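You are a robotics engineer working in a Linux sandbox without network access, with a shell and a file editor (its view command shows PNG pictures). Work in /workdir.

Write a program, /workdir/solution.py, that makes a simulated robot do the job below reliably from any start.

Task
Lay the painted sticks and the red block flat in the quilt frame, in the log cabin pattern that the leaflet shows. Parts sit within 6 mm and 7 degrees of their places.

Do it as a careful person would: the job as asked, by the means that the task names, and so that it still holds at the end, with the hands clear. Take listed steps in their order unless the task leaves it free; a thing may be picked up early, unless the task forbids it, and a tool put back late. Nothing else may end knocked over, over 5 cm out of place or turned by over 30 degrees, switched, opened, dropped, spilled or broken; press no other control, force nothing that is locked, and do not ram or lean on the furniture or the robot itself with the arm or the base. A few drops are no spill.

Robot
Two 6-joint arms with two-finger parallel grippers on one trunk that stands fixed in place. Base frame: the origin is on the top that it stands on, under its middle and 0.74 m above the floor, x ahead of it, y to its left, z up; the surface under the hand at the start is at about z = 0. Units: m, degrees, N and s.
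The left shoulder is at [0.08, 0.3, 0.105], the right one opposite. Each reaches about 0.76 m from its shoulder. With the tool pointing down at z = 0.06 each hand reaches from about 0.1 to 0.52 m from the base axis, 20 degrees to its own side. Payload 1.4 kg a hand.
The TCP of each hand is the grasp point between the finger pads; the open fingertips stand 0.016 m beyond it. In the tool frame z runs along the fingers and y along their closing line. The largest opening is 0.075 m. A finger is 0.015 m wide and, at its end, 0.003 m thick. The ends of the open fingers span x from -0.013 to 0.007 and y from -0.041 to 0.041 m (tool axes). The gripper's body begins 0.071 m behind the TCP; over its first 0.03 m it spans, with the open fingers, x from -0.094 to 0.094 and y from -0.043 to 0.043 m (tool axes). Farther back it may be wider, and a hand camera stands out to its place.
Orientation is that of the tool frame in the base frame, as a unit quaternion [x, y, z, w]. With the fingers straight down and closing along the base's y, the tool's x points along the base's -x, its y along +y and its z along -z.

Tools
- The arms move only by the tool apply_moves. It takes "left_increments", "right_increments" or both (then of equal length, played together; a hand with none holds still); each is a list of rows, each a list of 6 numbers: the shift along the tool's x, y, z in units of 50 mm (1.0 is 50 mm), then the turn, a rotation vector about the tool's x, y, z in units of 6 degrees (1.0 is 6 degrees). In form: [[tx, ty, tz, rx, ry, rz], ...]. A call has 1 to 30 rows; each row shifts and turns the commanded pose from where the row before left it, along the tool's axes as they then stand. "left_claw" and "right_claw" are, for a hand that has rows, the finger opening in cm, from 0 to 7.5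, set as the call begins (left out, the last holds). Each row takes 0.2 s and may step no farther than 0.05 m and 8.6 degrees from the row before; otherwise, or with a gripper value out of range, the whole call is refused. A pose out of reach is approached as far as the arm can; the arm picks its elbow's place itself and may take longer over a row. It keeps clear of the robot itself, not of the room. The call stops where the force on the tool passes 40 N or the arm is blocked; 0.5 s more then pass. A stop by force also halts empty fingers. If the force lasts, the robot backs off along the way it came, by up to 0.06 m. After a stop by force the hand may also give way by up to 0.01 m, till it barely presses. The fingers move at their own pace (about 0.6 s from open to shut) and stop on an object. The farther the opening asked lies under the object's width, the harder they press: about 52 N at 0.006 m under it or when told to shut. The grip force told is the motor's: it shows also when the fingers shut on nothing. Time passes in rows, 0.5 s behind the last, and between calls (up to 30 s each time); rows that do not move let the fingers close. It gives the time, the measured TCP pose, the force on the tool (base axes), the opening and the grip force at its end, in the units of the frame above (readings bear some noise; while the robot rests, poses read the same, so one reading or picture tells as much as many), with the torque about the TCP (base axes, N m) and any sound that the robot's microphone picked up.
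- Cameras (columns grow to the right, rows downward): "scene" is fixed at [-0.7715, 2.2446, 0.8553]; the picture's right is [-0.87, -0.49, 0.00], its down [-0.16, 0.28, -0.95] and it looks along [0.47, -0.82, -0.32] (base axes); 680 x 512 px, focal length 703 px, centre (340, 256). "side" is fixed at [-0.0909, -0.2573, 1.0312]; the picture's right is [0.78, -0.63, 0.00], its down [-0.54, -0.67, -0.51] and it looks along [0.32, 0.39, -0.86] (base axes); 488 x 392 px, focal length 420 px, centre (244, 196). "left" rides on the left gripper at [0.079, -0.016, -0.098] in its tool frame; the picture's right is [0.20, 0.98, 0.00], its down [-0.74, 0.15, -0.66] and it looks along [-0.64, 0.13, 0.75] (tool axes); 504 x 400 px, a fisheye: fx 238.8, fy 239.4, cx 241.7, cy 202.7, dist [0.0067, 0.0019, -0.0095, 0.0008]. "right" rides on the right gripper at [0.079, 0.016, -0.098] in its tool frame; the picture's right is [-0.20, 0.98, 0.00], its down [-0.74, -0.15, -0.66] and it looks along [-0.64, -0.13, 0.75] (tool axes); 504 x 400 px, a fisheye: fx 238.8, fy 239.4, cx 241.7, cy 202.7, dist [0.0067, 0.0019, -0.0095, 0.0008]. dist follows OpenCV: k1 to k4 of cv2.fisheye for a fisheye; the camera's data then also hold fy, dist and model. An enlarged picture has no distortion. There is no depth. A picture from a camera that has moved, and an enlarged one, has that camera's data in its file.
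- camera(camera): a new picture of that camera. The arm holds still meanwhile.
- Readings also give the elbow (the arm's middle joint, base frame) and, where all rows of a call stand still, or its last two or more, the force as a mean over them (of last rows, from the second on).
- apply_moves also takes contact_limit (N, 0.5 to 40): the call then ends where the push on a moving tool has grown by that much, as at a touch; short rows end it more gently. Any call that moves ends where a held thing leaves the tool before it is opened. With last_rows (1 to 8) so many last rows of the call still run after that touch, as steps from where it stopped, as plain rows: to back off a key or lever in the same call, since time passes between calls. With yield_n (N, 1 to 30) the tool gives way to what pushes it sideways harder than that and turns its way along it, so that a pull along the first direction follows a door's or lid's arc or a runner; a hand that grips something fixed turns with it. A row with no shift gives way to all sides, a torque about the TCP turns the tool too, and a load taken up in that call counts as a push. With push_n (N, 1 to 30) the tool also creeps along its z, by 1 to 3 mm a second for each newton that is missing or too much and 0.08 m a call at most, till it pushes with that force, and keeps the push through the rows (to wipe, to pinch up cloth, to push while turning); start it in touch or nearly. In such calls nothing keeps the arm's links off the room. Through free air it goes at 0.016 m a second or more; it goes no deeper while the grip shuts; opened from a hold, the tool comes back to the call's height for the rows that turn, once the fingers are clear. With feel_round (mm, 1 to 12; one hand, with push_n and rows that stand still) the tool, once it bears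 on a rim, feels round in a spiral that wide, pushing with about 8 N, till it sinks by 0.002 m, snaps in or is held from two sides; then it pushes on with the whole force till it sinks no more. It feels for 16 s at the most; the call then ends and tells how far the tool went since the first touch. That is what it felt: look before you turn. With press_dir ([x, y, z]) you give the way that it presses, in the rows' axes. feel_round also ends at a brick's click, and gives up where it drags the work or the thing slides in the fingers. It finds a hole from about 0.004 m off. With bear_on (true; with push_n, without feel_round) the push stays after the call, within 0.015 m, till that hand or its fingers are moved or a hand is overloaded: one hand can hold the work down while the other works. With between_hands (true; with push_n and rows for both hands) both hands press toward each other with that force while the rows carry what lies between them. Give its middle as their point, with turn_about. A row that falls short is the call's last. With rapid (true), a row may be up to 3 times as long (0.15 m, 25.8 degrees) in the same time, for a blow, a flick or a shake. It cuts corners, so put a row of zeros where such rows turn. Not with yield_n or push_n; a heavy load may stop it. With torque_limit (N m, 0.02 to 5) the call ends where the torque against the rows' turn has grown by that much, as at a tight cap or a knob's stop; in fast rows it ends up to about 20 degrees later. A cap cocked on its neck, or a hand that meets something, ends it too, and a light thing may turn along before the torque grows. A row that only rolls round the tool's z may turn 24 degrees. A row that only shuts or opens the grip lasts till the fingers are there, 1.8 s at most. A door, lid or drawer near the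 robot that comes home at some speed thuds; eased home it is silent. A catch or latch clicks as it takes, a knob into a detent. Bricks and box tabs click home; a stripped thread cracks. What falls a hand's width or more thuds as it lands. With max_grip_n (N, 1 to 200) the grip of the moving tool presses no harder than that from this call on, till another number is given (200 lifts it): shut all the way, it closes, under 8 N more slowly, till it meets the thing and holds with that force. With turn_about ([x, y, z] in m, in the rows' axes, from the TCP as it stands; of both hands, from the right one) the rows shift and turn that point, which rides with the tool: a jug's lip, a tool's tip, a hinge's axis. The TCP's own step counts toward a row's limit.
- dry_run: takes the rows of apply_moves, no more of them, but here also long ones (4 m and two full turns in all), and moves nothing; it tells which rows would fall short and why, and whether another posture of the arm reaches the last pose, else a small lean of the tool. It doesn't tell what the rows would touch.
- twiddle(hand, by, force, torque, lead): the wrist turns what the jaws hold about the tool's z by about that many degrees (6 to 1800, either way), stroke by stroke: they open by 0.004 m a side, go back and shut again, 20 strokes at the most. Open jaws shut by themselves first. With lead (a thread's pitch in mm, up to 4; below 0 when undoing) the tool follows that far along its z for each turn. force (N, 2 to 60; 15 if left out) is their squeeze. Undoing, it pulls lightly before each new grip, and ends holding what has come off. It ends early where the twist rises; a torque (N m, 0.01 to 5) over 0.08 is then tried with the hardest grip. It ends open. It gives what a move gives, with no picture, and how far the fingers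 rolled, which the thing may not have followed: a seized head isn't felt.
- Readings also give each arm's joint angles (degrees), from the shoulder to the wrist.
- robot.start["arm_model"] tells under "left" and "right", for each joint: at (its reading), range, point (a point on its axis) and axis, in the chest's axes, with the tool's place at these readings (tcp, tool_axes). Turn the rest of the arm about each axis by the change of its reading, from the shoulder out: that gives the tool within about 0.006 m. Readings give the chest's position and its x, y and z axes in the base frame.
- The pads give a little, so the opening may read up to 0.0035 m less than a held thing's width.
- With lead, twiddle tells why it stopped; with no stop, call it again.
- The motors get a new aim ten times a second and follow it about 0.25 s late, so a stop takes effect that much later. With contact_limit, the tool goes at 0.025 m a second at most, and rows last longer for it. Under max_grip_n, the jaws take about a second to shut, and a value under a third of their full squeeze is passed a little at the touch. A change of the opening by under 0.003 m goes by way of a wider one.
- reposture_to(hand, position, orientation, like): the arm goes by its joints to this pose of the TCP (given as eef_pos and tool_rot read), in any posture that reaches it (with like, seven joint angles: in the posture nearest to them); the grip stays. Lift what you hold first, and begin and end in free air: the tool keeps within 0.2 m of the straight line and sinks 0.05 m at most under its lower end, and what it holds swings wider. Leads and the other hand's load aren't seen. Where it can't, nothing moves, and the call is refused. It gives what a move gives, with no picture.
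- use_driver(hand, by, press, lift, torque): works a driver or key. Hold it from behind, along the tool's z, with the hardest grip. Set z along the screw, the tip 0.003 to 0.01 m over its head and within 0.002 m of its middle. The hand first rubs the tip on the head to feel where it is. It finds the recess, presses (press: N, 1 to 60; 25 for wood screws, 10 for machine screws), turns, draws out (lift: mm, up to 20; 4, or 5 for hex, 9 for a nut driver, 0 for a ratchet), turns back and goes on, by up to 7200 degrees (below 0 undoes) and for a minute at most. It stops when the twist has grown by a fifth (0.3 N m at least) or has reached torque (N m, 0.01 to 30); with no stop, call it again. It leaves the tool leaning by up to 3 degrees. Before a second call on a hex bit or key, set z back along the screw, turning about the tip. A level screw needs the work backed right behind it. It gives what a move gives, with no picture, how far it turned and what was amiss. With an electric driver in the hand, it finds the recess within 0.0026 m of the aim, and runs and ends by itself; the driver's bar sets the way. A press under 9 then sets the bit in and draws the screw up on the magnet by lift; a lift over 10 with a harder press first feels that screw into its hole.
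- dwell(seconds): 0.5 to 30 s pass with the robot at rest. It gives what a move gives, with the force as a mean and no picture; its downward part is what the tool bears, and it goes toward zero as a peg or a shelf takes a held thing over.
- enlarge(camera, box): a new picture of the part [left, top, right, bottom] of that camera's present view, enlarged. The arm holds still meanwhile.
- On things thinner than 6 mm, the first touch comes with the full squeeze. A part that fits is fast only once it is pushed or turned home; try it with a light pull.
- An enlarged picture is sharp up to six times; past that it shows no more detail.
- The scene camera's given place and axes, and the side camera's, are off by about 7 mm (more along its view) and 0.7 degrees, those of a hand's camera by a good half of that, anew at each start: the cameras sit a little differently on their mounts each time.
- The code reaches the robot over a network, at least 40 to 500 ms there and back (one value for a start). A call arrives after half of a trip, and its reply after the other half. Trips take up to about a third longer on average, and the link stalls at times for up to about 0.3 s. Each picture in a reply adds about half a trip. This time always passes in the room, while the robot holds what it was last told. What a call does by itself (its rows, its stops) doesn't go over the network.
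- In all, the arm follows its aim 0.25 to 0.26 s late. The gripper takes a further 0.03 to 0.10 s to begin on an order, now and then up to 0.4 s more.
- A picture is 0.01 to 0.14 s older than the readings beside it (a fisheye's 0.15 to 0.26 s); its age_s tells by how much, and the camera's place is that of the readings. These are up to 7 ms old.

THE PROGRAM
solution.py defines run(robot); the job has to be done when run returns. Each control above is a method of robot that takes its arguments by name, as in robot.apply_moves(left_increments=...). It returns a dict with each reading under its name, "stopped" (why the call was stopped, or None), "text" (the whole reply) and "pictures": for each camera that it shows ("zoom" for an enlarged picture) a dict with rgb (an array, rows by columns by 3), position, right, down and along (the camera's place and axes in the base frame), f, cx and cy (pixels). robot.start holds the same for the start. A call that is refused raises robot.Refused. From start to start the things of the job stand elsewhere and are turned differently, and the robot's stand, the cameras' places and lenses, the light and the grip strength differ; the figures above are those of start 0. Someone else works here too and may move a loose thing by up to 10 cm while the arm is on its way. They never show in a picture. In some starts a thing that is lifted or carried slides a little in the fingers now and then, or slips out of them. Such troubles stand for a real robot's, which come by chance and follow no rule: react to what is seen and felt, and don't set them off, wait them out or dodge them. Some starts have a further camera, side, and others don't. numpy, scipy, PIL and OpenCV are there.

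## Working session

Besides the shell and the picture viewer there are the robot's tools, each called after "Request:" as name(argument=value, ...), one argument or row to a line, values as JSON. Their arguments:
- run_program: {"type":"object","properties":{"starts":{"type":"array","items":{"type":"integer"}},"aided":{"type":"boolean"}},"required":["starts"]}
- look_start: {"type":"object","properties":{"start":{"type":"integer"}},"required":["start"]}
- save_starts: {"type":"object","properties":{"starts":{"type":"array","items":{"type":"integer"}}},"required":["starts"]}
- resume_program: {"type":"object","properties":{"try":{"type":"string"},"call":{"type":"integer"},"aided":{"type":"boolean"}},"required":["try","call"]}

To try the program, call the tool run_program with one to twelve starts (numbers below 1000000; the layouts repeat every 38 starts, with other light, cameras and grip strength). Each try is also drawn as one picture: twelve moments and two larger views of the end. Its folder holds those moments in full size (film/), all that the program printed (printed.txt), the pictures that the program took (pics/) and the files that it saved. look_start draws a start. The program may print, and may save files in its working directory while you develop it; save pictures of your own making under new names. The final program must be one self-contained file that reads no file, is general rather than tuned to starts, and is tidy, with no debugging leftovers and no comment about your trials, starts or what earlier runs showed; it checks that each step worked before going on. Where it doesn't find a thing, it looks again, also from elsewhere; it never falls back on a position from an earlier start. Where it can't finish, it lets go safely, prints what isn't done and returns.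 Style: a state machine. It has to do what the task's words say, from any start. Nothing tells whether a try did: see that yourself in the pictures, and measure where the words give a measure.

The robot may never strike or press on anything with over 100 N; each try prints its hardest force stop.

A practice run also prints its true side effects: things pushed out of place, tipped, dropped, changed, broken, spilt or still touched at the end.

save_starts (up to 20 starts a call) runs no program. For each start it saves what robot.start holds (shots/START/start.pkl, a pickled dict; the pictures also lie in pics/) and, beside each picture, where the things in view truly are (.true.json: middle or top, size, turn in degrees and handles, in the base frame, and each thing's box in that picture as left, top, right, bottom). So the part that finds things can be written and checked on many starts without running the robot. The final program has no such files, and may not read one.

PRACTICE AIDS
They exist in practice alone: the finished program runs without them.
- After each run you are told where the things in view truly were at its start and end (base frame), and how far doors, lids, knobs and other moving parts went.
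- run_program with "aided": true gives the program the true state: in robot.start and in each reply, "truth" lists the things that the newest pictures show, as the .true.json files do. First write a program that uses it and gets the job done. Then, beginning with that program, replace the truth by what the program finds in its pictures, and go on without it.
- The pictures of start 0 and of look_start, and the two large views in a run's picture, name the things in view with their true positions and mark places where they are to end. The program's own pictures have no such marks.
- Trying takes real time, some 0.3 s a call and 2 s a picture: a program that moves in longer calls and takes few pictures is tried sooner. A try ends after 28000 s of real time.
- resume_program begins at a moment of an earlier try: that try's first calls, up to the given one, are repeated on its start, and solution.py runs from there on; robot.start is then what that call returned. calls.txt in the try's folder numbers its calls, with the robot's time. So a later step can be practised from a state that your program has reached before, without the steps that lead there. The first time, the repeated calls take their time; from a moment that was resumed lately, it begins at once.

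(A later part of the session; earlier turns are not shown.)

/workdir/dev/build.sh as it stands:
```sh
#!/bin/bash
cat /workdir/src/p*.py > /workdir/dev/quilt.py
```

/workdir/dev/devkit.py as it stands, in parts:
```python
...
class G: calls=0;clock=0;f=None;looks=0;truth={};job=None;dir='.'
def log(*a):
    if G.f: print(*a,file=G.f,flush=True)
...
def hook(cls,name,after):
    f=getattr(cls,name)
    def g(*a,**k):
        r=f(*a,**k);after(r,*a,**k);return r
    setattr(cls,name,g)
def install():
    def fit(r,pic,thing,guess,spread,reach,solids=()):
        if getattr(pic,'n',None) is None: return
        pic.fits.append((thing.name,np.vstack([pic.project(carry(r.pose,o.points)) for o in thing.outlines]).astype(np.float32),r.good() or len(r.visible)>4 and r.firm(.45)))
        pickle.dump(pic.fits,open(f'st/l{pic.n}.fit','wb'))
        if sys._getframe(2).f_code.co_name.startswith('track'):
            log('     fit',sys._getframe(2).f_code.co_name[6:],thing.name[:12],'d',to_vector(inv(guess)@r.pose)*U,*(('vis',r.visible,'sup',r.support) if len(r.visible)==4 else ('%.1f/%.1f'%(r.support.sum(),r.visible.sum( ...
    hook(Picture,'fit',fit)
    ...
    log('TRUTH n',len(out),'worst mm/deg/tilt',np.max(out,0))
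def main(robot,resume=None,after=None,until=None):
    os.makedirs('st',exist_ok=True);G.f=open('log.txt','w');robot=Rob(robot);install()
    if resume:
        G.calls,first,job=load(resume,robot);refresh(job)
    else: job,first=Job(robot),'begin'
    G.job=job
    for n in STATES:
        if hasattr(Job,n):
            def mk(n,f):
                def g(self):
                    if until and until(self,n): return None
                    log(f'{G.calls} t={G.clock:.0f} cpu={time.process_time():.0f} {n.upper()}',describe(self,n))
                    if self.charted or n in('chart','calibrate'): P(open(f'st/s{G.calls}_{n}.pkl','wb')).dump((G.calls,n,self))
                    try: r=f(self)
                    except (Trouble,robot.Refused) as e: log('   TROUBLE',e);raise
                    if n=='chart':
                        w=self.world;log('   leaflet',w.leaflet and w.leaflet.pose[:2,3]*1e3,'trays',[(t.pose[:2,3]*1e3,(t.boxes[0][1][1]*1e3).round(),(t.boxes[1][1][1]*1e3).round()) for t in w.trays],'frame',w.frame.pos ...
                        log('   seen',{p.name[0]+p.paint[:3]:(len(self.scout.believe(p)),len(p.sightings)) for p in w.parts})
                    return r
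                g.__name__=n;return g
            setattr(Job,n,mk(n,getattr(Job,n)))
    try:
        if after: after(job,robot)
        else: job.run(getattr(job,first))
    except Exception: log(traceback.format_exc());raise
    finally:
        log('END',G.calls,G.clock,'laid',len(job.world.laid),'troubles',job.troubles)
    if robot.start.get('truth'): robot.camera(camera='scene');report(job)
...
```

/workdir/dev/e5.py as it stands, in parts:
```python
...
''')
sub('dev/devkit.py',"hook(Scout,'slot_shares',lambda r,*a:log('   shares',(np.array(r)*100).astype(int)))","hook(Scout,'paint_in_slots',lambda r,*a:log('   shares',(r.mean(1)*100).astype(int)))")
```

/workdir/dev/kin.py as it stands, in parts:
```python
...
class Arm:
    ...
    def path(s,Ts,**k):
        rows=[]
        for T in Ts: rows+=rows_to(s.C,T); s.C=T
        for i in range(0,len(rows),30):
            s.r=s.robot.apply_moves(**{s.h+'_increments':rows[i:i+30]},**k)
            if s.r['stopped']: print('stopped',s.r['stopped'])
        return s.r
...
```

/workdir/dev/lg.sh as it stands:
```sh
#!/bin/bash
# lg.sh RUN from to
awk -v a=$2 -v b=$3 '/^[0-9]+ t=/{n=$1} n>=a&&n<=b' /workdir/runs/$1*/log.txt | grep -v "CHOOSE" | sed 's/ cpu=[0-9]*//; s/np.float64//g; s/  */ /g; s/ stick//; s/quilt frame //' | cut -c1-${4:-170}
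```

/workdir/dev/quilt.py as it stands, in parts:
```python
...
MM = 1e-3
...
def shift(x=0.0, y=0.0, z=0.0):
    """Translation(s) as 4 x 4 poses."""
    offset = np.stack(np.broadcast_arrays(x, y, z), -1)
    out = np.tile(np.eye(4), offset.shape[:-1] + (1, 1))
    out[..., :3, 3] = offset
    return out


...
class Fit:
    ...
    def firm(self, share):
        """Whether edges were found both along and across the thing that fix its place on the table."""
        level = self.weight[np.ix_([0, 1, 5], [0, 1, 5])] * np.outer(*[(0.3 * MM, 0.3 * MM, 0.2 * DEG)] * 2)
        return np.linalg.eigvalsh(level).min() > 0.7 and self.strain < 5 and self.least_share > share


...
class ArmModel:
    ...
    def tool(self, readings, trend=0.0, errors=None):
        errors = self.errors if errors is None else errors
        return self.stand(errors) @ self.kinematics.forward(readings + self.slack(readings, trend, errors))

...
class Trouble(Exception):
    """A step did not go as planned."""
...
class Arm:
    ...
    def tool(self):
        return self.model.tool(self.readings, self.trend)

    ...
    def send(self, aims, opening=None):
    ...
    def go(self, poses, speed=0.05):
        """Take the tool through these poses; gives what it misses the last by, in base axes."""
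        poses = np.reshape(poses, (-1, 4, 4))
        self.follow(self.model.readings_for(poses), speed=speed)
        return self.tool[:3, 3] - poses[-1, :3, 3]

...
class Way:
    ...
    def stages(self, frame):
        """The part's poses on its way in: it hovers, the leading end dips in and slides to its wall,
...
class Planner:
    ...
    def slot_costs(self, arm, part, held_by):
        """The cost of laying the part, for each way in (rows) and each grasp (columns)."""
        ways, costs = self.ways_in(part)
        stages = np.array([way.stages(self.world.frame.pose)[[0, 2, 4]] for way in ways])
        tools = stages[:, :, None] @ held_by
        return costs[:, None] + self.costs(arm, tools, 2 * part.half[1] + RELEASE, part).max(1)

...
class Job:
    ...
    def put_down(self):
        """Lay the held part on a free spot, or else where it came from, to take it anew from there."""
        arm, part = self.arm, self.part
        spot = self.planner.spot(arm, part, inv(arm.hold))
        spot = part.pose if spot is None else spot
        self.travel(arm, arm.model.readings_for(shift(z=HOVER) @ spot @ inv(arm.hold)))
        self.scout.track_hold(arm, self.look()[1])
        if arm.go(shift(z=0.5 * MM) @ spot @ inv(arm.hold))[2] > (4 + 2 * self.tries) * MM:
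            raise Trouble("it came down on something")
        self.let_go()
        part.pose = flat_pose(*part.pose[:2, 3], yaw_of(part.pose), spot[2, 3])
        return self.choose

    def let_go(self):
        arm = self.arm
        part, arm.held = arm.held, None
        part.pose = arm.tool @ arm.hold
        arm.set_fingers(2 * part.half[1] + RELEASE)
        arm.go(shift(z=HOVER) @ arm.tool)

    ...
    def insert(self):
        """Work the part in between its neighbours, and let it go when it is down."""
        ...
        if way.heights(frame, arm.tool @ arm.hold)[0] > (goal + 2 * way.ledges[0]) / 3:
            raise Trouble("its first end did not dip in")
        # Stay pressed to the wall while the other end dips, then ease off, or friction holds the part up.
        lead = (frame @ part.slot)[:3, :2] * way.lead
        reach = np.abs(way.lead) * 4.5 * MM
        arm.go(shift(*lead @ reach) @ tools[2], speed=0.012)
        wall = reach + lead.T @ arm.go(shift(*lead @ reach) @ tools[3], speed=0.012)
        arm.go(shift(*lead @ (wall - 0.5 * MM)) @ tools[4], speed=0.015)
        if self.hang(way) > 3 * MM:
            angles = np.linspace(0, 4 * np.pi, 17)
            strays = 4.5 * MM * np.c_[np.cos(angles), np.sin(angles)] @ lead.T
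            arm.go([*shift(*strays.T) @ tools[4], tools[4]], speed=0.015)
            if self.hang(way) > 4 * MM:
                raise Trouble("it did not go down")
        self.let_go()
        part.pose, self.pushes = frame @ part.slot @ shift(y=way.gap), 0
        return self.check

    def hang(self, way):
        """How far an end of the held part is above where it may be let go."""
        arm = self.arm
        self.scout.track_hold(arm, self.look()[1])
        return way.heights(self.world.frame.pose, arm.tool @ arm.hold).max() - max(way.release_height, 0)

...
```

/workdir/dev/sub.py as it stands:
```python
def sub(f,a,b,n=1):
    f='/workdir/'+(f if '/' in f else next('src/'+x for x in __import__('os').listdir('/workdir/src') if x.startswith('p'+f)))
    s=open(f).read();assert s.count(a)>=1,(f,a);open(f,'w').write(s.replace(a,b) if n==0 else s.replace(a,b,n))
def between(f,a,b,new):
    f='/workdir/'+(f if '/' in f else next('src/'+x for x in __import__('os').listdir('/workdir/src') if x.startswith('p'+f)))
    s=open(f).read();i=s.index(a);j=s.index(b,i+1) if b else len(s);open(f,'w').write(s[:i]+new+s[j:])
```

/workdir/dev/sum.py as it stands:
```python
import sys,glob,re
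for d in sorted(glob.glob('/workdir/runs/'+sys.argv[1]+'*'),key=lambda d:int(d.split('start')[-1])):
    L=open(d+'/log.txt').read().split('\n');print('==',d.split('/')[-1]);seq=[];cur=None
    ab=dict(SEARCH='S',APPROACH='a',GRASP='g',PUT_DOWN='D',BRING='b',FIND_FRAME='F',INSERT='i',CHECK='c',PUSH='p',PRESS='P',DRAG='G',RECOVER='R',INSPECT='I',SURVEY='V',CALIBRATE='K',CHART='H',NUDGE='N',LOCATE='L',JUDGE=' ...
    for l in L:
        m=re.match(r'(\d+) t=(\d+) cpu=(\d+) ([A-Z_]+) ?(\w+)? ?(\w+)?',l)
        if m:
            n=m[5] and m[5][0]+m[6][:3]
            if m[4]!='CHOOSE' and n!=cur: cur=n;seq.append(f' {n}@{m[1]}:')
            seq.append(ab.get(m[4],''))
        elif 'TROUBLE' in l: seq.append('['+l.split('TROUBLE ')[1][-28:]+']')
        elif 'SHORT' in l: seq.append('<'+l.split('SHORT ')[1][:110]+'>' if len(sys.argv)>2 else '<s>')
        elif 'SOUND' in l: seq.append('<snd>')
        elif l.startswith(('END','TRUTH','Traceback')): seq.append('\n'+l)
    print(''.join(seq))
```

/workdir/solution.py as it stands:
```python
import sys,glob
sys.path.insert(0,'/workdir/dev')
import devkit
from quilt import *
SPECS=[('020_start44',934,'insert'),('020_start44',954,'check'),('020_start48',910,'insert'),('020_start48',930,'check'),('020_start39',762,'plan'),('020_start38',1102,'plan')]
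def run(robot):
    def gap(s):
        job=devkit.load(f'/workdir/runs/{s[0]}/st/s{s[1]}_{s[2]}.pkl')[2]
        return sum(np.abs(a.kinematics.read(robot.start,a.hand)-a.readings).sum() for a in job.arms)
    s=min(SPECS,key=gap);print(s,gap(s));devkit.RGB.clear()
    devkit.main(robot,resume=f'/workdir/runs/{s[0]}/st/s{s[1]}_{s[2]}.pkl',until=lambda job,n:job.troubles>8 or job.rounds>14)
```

Request:
resume_program(
  try="020_start39",
  call=762,
  aided=true,
)

```text
start 39: the program ran to its end; ended at 1788 s after 357 calls; force stops 0; side effects: none; picture: runs/024_start39/film.png
truly, at the start (base frame, m): quilt frame middle [0.213, 0.009, 0.01], turned 94.0 degrees; red block middle [0.117, 0.205, 0.009], turned -154.0 degrees; short yellow stick middle [0.38, 0.125, 0.009], turned 66.0 degrees; long yellow stick middle [0.589, 0.42, 0.009], turned -167.0 degrees; short teal stick middle [0.133, -0.233, 0.009], turned 130.0 degrees; long teal stick middle [0.482, 0.085, 0.009], turned 132.0 degrees; short pink stick middle [0.334, 0.51, 0.009], turned -14.0 degrees; long pink stick middle [0.284, 0.267, 0.014], turned -100.0 degrees; short purple stick middle [0.249, -0.271, 0.014], turned -169.0 degrees; long purple stick middle [0.384, -0.065, 0.009], turned 113.0 degrees; short beige stick middle [0.272, 0.335, 0.014], turned 0.0 degrees; long beige stick middle [0.439, 0.209, 0.014], turned -156.0 degrees; short blue stick middle [0.3, -0.17, 0.014], turned 1.0 degrees; long blue stick middle [0.41, -0.37, 0.014], turned 0.0 degrees; short white stick middle [0.29, 0.385, 0.014], turned 0.0 degrees; long white stick middle [0.401, 0.285, 0.014], turned 0.0 degrees
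truly, at the end (base frame, m): quilt frame middle [0.213, 0.009, 0.01], turned 94.0 degrees; red block middle [0.215, 0.009, 0.02], turned 4.0 degrees; short yellow stick middle [0.213, -0.02, 0.02], turned -176.0 degrees; long yellow stick middle [0.242, 0.001, 0.02], turned 94.0 degrees; short teal stick middle [0.218, 0.038, 0.02], turned 4.0 degrees; long teal stick middle [0.184, 0.006, 0.02], turned 94.0 degrees; short pink stick middle [0.214, -0.037, 0.02], turned -176.0 degrees; long pink stick middle [0.259, 0.005, 0.02], turned -86.0 degrees; short purple stick middle [0.219, 0.056, 0.02], turned -176.0 degrees; long purple stick middle [0.166, 0.005, 0.02], turned 94.0 degrees; short beige stick middle [0.216, -0.055, 0.02], turned 4.0 degrees; long beige stick middle [0.277, 0.006, 0.02], turned 94.0 degrees; short blue stick middle [0.218, 0.074, 0.02], turned -176.0 degrees; long blue stick middle [0.149, 0.005, 0.02], turned 94.0 degrees; short white stick middle [0.218, -0.072, 0.02], turned 4.0 degrees; long white stick middle [0.295, 0.006, 0.02], turned -86.0 degrees
('020_start39', 762, 'plan') 0.033054356800739634
All parts lie in the frame.
```

```bash
cd /workdir; python dev/sum.py 024; cat runs/024*/printed.txt | tail -20
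```

```text
== 024_start39
 stea@762:agDagbicpc lyel@885:agbicpc syel@934:agbicpc rblo@980:aagDagbDagbDagbicPcI
END 1118 1787.2 laid 17 troubles 0
TRUTH n 15 worst mm/deg/tilt [2.3 0.  0. ]
('020_start39', 762, 'plan') 0.033054356800739634
All parts lie in the frame.
```

```bash
cd /workdir; dev/lg.sh 024 980 1120 175 | grep -v "look\|fit frame\|fingers" | head -70
```

```text
980 t=1579 JUDGE short yellow 
 offset [-2.1 -1.2 -0.9 -0.8 0.7 -0.5]
980 t=1579 PLAN red block 
 dry left hand would fall short: row 20, 21, 22, 23, 24 (row 20: the arm would meet the robot's body; short by 0.004 m and 1.0 degrees; another posture of 
986 t=1587 APPROACH red block at [115.9 204.6 8.9] yaw 26 left RELAY grasp [ 1.7 -13.7 12.9] z [-0.11, 0.37, -0.92] open 48
 fit part red block d [-1.2 0.9 1.5 0.3 -0.5 -0.4] vis [1. 0.1 0.9 1. ] sup [1. 0.1 0.9 1. ] str 0.8
990 t=1591 PLAN red block 
994 t=1598 APPROACH red block at [114.4 204.9 10.5] yaw 26 left RELAY grasp [11.8 -1.1 12.8] z [-0.25, 0.07, -0.97] open 48
998 t=1605 GRASP red block 
 go 1002 settle miss [ 0.2 0.8 -1.1] F [-2.3, 1.4, -0.8]
 go 1003 settle miss [ 0.4 0.8 -1.5] F [-0.4, -0.5, 2.0]
 fit hold red block d [-0. 0.3 0.2 0. 0. -0.1] 1.5/5.2 0.00 WEAK str 0.3
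 fit hold red block d [-6.7 0.5 -0. 0.5 -0.2 -0. ] 6.1/6.2 0.94 WEAK str 0.5
1006 t=1617 PUT_DOWN red block 
 fit hold red block d [ 0.1 0. -0. 0.1 -0.1 0.1] 6.1/6.2 0.94 WEAK str 0.2
 fit hold red block d [ 0.1 0. -0.2 0.3 -0.5 0.1] 6.1/6.2 0.94 WEAK str 0.3
 go 1012 put_down miss [-0.3 0. 0.4] F [-1.5, 0.8, 3.9]
 go 1014 let_go miss [-0.3 -0.2 -1.4] F [-0.9, -1.5, -1.9]
1014 t=1634 PLAN red block 
1018 t=1636 APPROACH red block at [279.7 210. 13.8] yaw -135 left direct grasp [ 8. 0. 17.7] z [-0.5, 0.0, -0.87] open 53
1022 t=1640 GRASP red block 
 go 1026 settle miss [-0.7 1.3 -0.9] F [-1.0, 3.7, -1.1]
 go 1027 settle miss [-0.8 1.9 -1.1] F [0.3, 0.3, 2.1]
 fit hold red block d [-0.9 0.1 -0.1 -0. -0. 0.1] 4.5/4.8 0.89 WEAK str 0.1
 fit hold red block d [-0.9 0.2 -0.2 -0. 0.2 0.1] 4.6/4.6 0.89 WEAK str 0.1
1030 t=1651 BRING red block 
1030 t=1651 PUT_DOWN red block 
 fit hold red block d [ 0.1 0. -0. -0. -0. -0.1] 4.8/4.8 0.89 WEAK str 0.1
 fit hold red block d [ 0.2 0. -0.1 0.1 -1.6 -0.2] 4.5/4.6 0.89 WEAK str 0.3
 go 1035 put_down miss [-0.8 -0.6 -0.1] F [-0.7, 0.3, 2.9]
 go 1037 let_go miss [-0.1 -0.6 -1.3] F [0.1, -0.3, -2.3]
1037 t=1662 PLAN red block 
1041 t=1665 APPROACH red block at [299.1 209.4 13.8] yaw -135 left direct grasp [ 8. 0. 17.7] z [-0.5, 0.0, -0.87] open 53
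1045 t=1668 GRASP red block 
 go 1049 settle miss [-0.3 1.2 -1.1] F [-1.5, 2.6, -1.3]
 go 1050 settle miss [-0.1 0.2 -1.6] F [0.2, 0.6, 1.4]
 fit hold red block d [-1.1 0. -0.1 -0.1 -0.1 0.1] 4.8/4.8 0.89 WEAK str 0.2
 fit hold red block d [-1. 0.2 -0.6 -0.1 -0.7 0.2] 4.8/4.8 0.89 WEAK str 0.3
1053 t=1680 BRING red block 
1053 t=1680 PUT_DOWN red block 
 fit hold red block d [ 0. 0. -0.1 -0. -0.1 -0. ] 4.8/4.8 0.89 WEAK str 0.1
 fit hold red block d [ 0.2 0.1 -0.4 0.1 -1.6 0. ] 4.6/4.8 0.89 WEAK str 0.3
 go 1058 put_down miss [-0.2 0.5 1. ] F [0.1, 0.6, 4.3]
 go 1060 let_go miss [-0.6 0.2 -1.3] F [-0.4, 0.3, -2.6]
1060 t=1689 PLAN red block 
1064 t=1693 APPROACH red block at [299.8 210.5 13.8] yaw -135 left direct grasp [ 8. 0. 17.7] z [-0.5, 0.0, -0.87] open 53
 fit part red block d [-0.1 -1.3 1.5 1. 0.2 0.6] vis [1. 1. 1. 1.] sup [0.9 0.9 1. 1. ] str 1.0
1068 t=1696 GRASP red block 
 go 1072 settle miss [ 1.3 1.1 -1. ] F [-1.6, 2.8, -0.1]
 go 1073 settle miss [ 1.2 0.8 -1. ] F [1.0, -0.8, -0.9]
 go 1074 settle miss [ 1. 0.6 -0.9] F [0.6, 0.0, 2.6]
 fit hold red block d [-1. -0.2 -0.1 -0.1 -0.1 0.9] 4.8/4.8 0.89 WEAK str 0.2
 fit hold red block d [-1. -0. -0.3 -0.2 -0.6 1.3] 4.8/4.8 0.89 WEAK str 0.2
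1077 t=1709 BRING red block 
 fit hold red block d [-0. 0.1 -0. -0.1 0. 0.3] 4.6/4.8 0.89 WEAK str 0.1
 fit hold red block d [ 0.2 0.2 -0.2 -0.2 -1.5 0.6] 4.5/4.8 0.78 WEAK str 0.2
1081 t=1714 INSERT red block 
 way (array([ 1, -1]), 0.0, 180)
 fit hold red block d [ 0. -0.1 -0.1 0.2 0. -0.3] 4.4/4.8 0.78 WEAK str 0.3
 fit hold red block d [ 0. 0. -0.3 0.3 0.2 -0.5] 4.4/4.8 0.67 WEAK str 0.3
 heights [10.9 31.7] [17.6 17.6]
 go 1086 settle miss [-1.5 0.2 -1.4] F [-0.7, 4.1, -1.2]
 go 1087 settle miss [-1.9 0.6 -1. ] F [-0.9, 1.5, -1.2]
 go 1088 settle miss [-2.2 0.4 -1.1] F [-1.2, 2.3, -1.9]
 go 1089 settle miss [-2.1 0.5 -2.2] F [-0.7, -0.4, 2.3]
 go 1090 settle miss [-1.9 0.8 -1.1] F [-1.2, 2.6, -1.5]
 heights [ 9.7 30.7] [17.6 17.6]
 go 1091 insert miss [-3.4 4. -1.8] F [-2.5, 4.0, -0.5]
 go 1092 insert miss [-1.4 1.8 -2.2] F [0.3, -4.1, 0.1]
 go 1093 insert miss [ 0.2 1. -1.1] F [0.3, -0.5, 0.6]
```

```bash
cd /workdir/dev; python - <<'E'
from sub import *
sub('80','''        """The cost of laying the part, for each way in (rows) and each grasp (columns)."""''','''        """The cost of laying the part, for each way in (rows) and each grasp (columns).
        Once it is held, the fingertips may brush its neighbours' tops."""''')
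sub('80','tools = stages[:, :, None] @ held_by','tools = shift(z=2.5 * MM if arm.held else 0.0) @ stages[:, :, None] @ held_by')
sub('dev/devkit.py',"'firm' if r.firm(.45) else 'WEAK'","'' if r.firm(.45) or len(r.visible)==8 else 'WEAK'")
E
./build.sh
```

```text
(no output)
```

Request:
resume_program(
  try="020_start44",
  call=934,
  aided=true,
)

```text
start 44: the program ran to its end; ended at 1425 s after 38 calls; force stops 0; side effects: none; picture: runs/025_start44/film.png
truly, at the start (base frame, m): quilt frame middle [0.308, 0.214, 0.01], turned -90.0 degrees; red block middle [0.311, 0.721, 0.009], turned 78.0 degrees; short yellow stick middle [0.568, 0.541, 0.009], turned -78.0 degrees; long yellow stick middle [0.605, 0.67, 0.009], turned 146.0 degrees; short teal stick middle [0.425, -0.325, 0.009], turned -92.0 degrees; long teal stick middle [0.407, 0.068, 0.009], turned 169.0 degrees; short pink stick middle [0.265, 0.39, 0.014], turned -177.0 degrees; long pink stick middle [0.458, 0.58, 0.014], turned -177.0 degrees; short purple stick middle [0.368, 0.02, 0.014], turned -175.0 degrees; long purple stick middle [0.119, -0.073, 0.009], turned 85.0 degrees; short beige stick middle [0.271, 0.458, 0.014], turned -1.0 degrees; long beige stick middle [0.442, 0.449, 0.014], turned 68.0 degrees; short blue stick middle [0.135, 0.066, 0.009], turned -116.0 degrees; long blue stick middle [0.359, -0.172, 0.014], turned 179.0 degrees; short white stick middle [0.29, 0.585, 0.014], turned 0.0 degrees; long white stick middle [0.14, 0.417, 0.009], turned -94.0 degrees
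truly, at the end (base frame, m): quilt frame middle [0.308, 0.213, 0.01], turned -90.0 degrees; red block middle [0.31, 0.212, 0.02], turned -1.0 degrees; short yellow stick middle [0.309, 0.185, 0.02], turned 0.0 degrees; long yellow stick middle [0.337, 0.206, 0.02], turned 90.0 degrees; short teal stick middle [0.315, 0.242, 0.02], turned 180.0 degrees; long teal stick middle [0.279, 0.212, 0.02], turned 90.0 degrees; short pink stick middle [0.306, 0.167, 0.02], turned 180.0 degrees; long pink stick middle [0.354, 0.206, 0.02], turned 90.0 degrees; short purple stick middle [0.316, 0.26, 0.02], turned 180.0 degrees; long purple stick middle [0.262, 0.212, 0.02], turned 90.0 degrees; short beige stick middle [0.307, 0.149, 0.02], turned 0.0 degrees; long beige stick middle [0.372, 0.205, 0.02], turned -90.0 degrees; short blue stick middle [0.318, 0.277, 0.02], turned 0.0 degrees; long blue stick middle [0.244, 0.213, 0.02], turned -90.0 degrees; short white stick middle [0.307, 0.132, 0.02], turned 0.0 degrees; long white stick middle [0.389, 0.204, 0.02], turned -90.0 degrees
('020_start44', 934, 'insert') 0.04923875094000006
All parts lie in the frame.
```

Request:
resume_program(
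  try="020_start48",
  call=930,
  aided=true,
)

```text
start 48: the program ran to its end; ended at 1423 s after 13 calls; force stops 0; side effects: none; picture: runs/026_start48/film.png
truly, at the start (base frame, m): quilt frame middle [0.328, 0.299, 0.01], turned -90.0 degrees; red block middle [0.135, 0.485, 0.009], turned -19.0 degrees; short yellow stick middle [0.555, 0.695, 0.009], turned -36.0 degrees; long yellow stick middle [0.245, 0.6, 0.014], turned -171.0 degrees; short teal stick middle [0.335, -0.206, 0.009], turned -33.0 degrees; long teal stick middle [0.446, 0.08, 0.014], turned 0.0 degrees; short pink stick middle [0.141, 0.396, 0.009], turned 134.0 degrees; long pink stick middle [0.421, 0.663, 0.014], turned -110.0 degrees; short purple stick middle [0.105, -0.042, 0.009], turned 91.0 degrees; long purple stick middle [0.409, -0.106, 0.014], turned -176.0 degrees; short beige stick middle [0.07, 0.575, 0.009], turned 47.0 degrees; long beige stick middle [0.483, 0.315, 0.009], turned -82.0 degrees; short blue stick middle [0.429, 0.164, 0.009], turned 1.0 degrees; long blue stick middle [0.41, -0.07, 0.014], turned 0.0 degrees; short white stick middle [0.4, 0.543, 0.014], turned 174.0 degrees; long white stick middle [0.481, 0.778, 0.009], turned 23.0 degrees
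truly, at the end (base frame, m): quilt frame middle [0.328, 0.299, 0.01], turned -90.0 degrees; red block middle [0.33, 0.298, 0.02], turned 91.0 degrees; short yellow stick middle [0.329, 0.271, 0.02], turned -179.0 degrees; long yellow stick middle [0.357, 0.291, 0.02], turned 89.0 degrees; short teal stick middle [0.336, 0.327, 0.02], turned 180.0 degrees; long teal stick middle [0.3, 0.298, 0.02], turned 90.0 degrees; short pink stick middle [0.328, 0.252, 0.02], turned 0.0 degrees; long pink stick middle [0.375, 0.288, 0.02], turned 90.0 degrees; short purple stick middle [0.338, 0.345, 0.02], turned 180.0 degrees; long purple stick middle [0.282, 0.3, 0.02], turned -90.0 degrees; short beige stick middle [0.329, 0.235, 0.02], turned 0.0 degrees; long beige stick middle [0.392, 0.291, 0.02], turned 90.0 degrees; short blue stick middle [0.337, 0.363, 0.02], turned 0.0 degrees; long blue stick middle [0.264, 0.299, 0.02], turned 90.0 degrees; short white stick middle [0.328, 0.217, 0.02], turned 180.0 degrees; long white stick middle [0.41, 0.289, 0.02], turned -90.0 degrees
('020_start48', 930, 'check') 0.04657610306661798
All parts lie in the frame.
```

```bash
cd /workdir; for r in 025 026; do python dev/sum.py $r; dev/lg.sh $r 0 2000 190 | grep -v "look\|fit \|fingers\|settle" | head -60; done
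```

```text
== 025_start44
 rblo@934:icPcI
END 971 1424.4 laid 17 troubles 1
TRUTH n 15 worst mm/deg/tilt [2.2 1.  0. ]
934 t=0 INSERT red block 
 way (array([-1, -1]), 0.0, 90)
 heights [10.9 31.7] [17.6 17.6]
 heights [13.3 34. ] [17.6 17.6]
 go 945 insert miss [1.6 0.3 1.5] F [2.8, 1.1, 0.7]
 go 946 insert miss [ 0.7 -2.1 2.5] F [-3.8, -1.4, -0.1]
 DEV 947 [ 0.1 0.3 1.2 -1.5 -0.1 0. ] q [ 7.1 4.9 113.2 68.9 27.6 -82.1]
 go 947 insert miss [ 0.6 -0.8 3.9] F [-0.6, -0.4, 2.0]
 heights [13.8 13.8] [17.6 17.6]
 go 949 insert miss [ 0.5 -0.5 2.5] F [-2.8, -0.4, -0.8]
 heights [13.3 12.9] [17.6 17.6]
 go 952 let_go miss [1.7 0.1 1.2] F [0.6, -0.1, -2.7]
952 t=1389 CHECK red block 
956 t=1396 JUDGE red block 
 offset [ 0. -1.7 0.2 0.3 -1.5 0.4]
956 t=1396 PRESS red block 
 go 961 press miss [ 3.3 -0.5 4.7] F [1.8, -1.4, 5.1]
 go 962 press miss [1.5 0.8 1.5] F [0.0, 1.2, -1.4]
962 t=1407 CHECK red block 
966 t=1413 JUDGE red block 
 offset [ 0.2 -1.7 -0.1 1. -2.1 1.2]
966 t=1413 INSPECT red block 
 shares [100 100 77 100 100 100 83 100 100 100 100 100 100 100 100 100 100]
969 t=1417 FINISH red block 
END 971 1424.4 laid 17 troubles 1
TRUTH n 15 worst mm/deg/tilt [2.2 1. 0. ]
== 026_start48
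 rblo@930:cI
END 942 1422.6 laid 17 troubles 0
TRUTH n 15 worst mm/deg/tilt [2.2 1.  0. ]
930 t=0 CHECK red block 
934 t=1404 JUDGE red block 
 offset [ 2.1 0.1 -1.8 0.8 0.9 1.2]
934 t=1404 INSPECT red block 
 shares [100 55 94 100 100 66 83 100 100 77 77 100 100 100 100 100 100]
 shares [100 100 100 100 100 100 100 100 100 100 100 100 100 100 100 100 100]
940 t=1416 FINISH red block 
END 942 1422.6 laid 17 troubles 0
TRUTH n 15 worst mm/deg/tilt [2.2 1. 0. ]
```

```bash
cd /workdir/dev; python - <<'E'
from sub import *
between('90','''        if self.hang(way) > 3 * MM:''','''        self.let_go()
        part.pose, self.pushes''','''        if self.hang(way) > 3 * MM:
            # Rub it round under pressure, so that it drops in if it has caught on an edge.
            angles, pressed = np.linspace(0, 4 * np.pi, 17), shift(z=-4 * MM) @ tools[4]
            strays = 4.5 * MM * np.c_[np.cos(angles), np.sin(angles)] @ lead.T
            arm.go([*shift(*strays.T) @ pressed, pressed], speed=0.015)
            if self.hang(way) > 1 * MM:
                raise Trouble("it did not go down")
            arm.go(tools[4])
''')
sub('dev/devkit.py','def main(robot,resume=None,after=None,until=None):','''def inject(robot,chance):
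    rg=np.random.default_rng(int(abs(sum(robot.start['left_joint angles']))*10+robot.start['pictures']['left']['rgb'].sum()%1000))
    if rg.random()<.5: return
    log('INJECTING')
    def maybe(r,arm,*a,**k):
        if arm.held and arm.opening>.01 and sys._getframe(2).f_code.co_name in('travel','grasp') and rg.random()<chance:
            for claw in(arm.opening*100+1.2,0.): robot.apply_moves(**{arm.hand+'_increments':[[0.]*6]*2,arm.hand+'_claw':float(claw)})
            log('   DROPPED',arm.held.name,arm.tool[:3,3]*1e3);arm.send(np.tile(arm.aim,(1,1)))
    hook(Arm,'follow',maybe)
def main(robot,resume=None,after=None,until=None,drops=0):''')
sub('dev/devkit.py',"    G.job=job\n","    G.job=job\n    if drops: inject(robot,drops)\n")
sub('dev/sum.py',"        elif 'SOUND' in l","        elif 'DROPPED' in l: seq.append('!')\n        elif 'SOUND' in l")
E
./build.sh; cat > sol_dev.py <<'E'
import sys
sys.path.insert(0,'/workdir/dev')
import devkit
def run(robot):
    devkit.main(robot,until=lambda job,n:job.troubles>16 or job.rounds>14,drops=.05)
E
cp sol_dev.py ../solution.py
```

```text
(no output)
```

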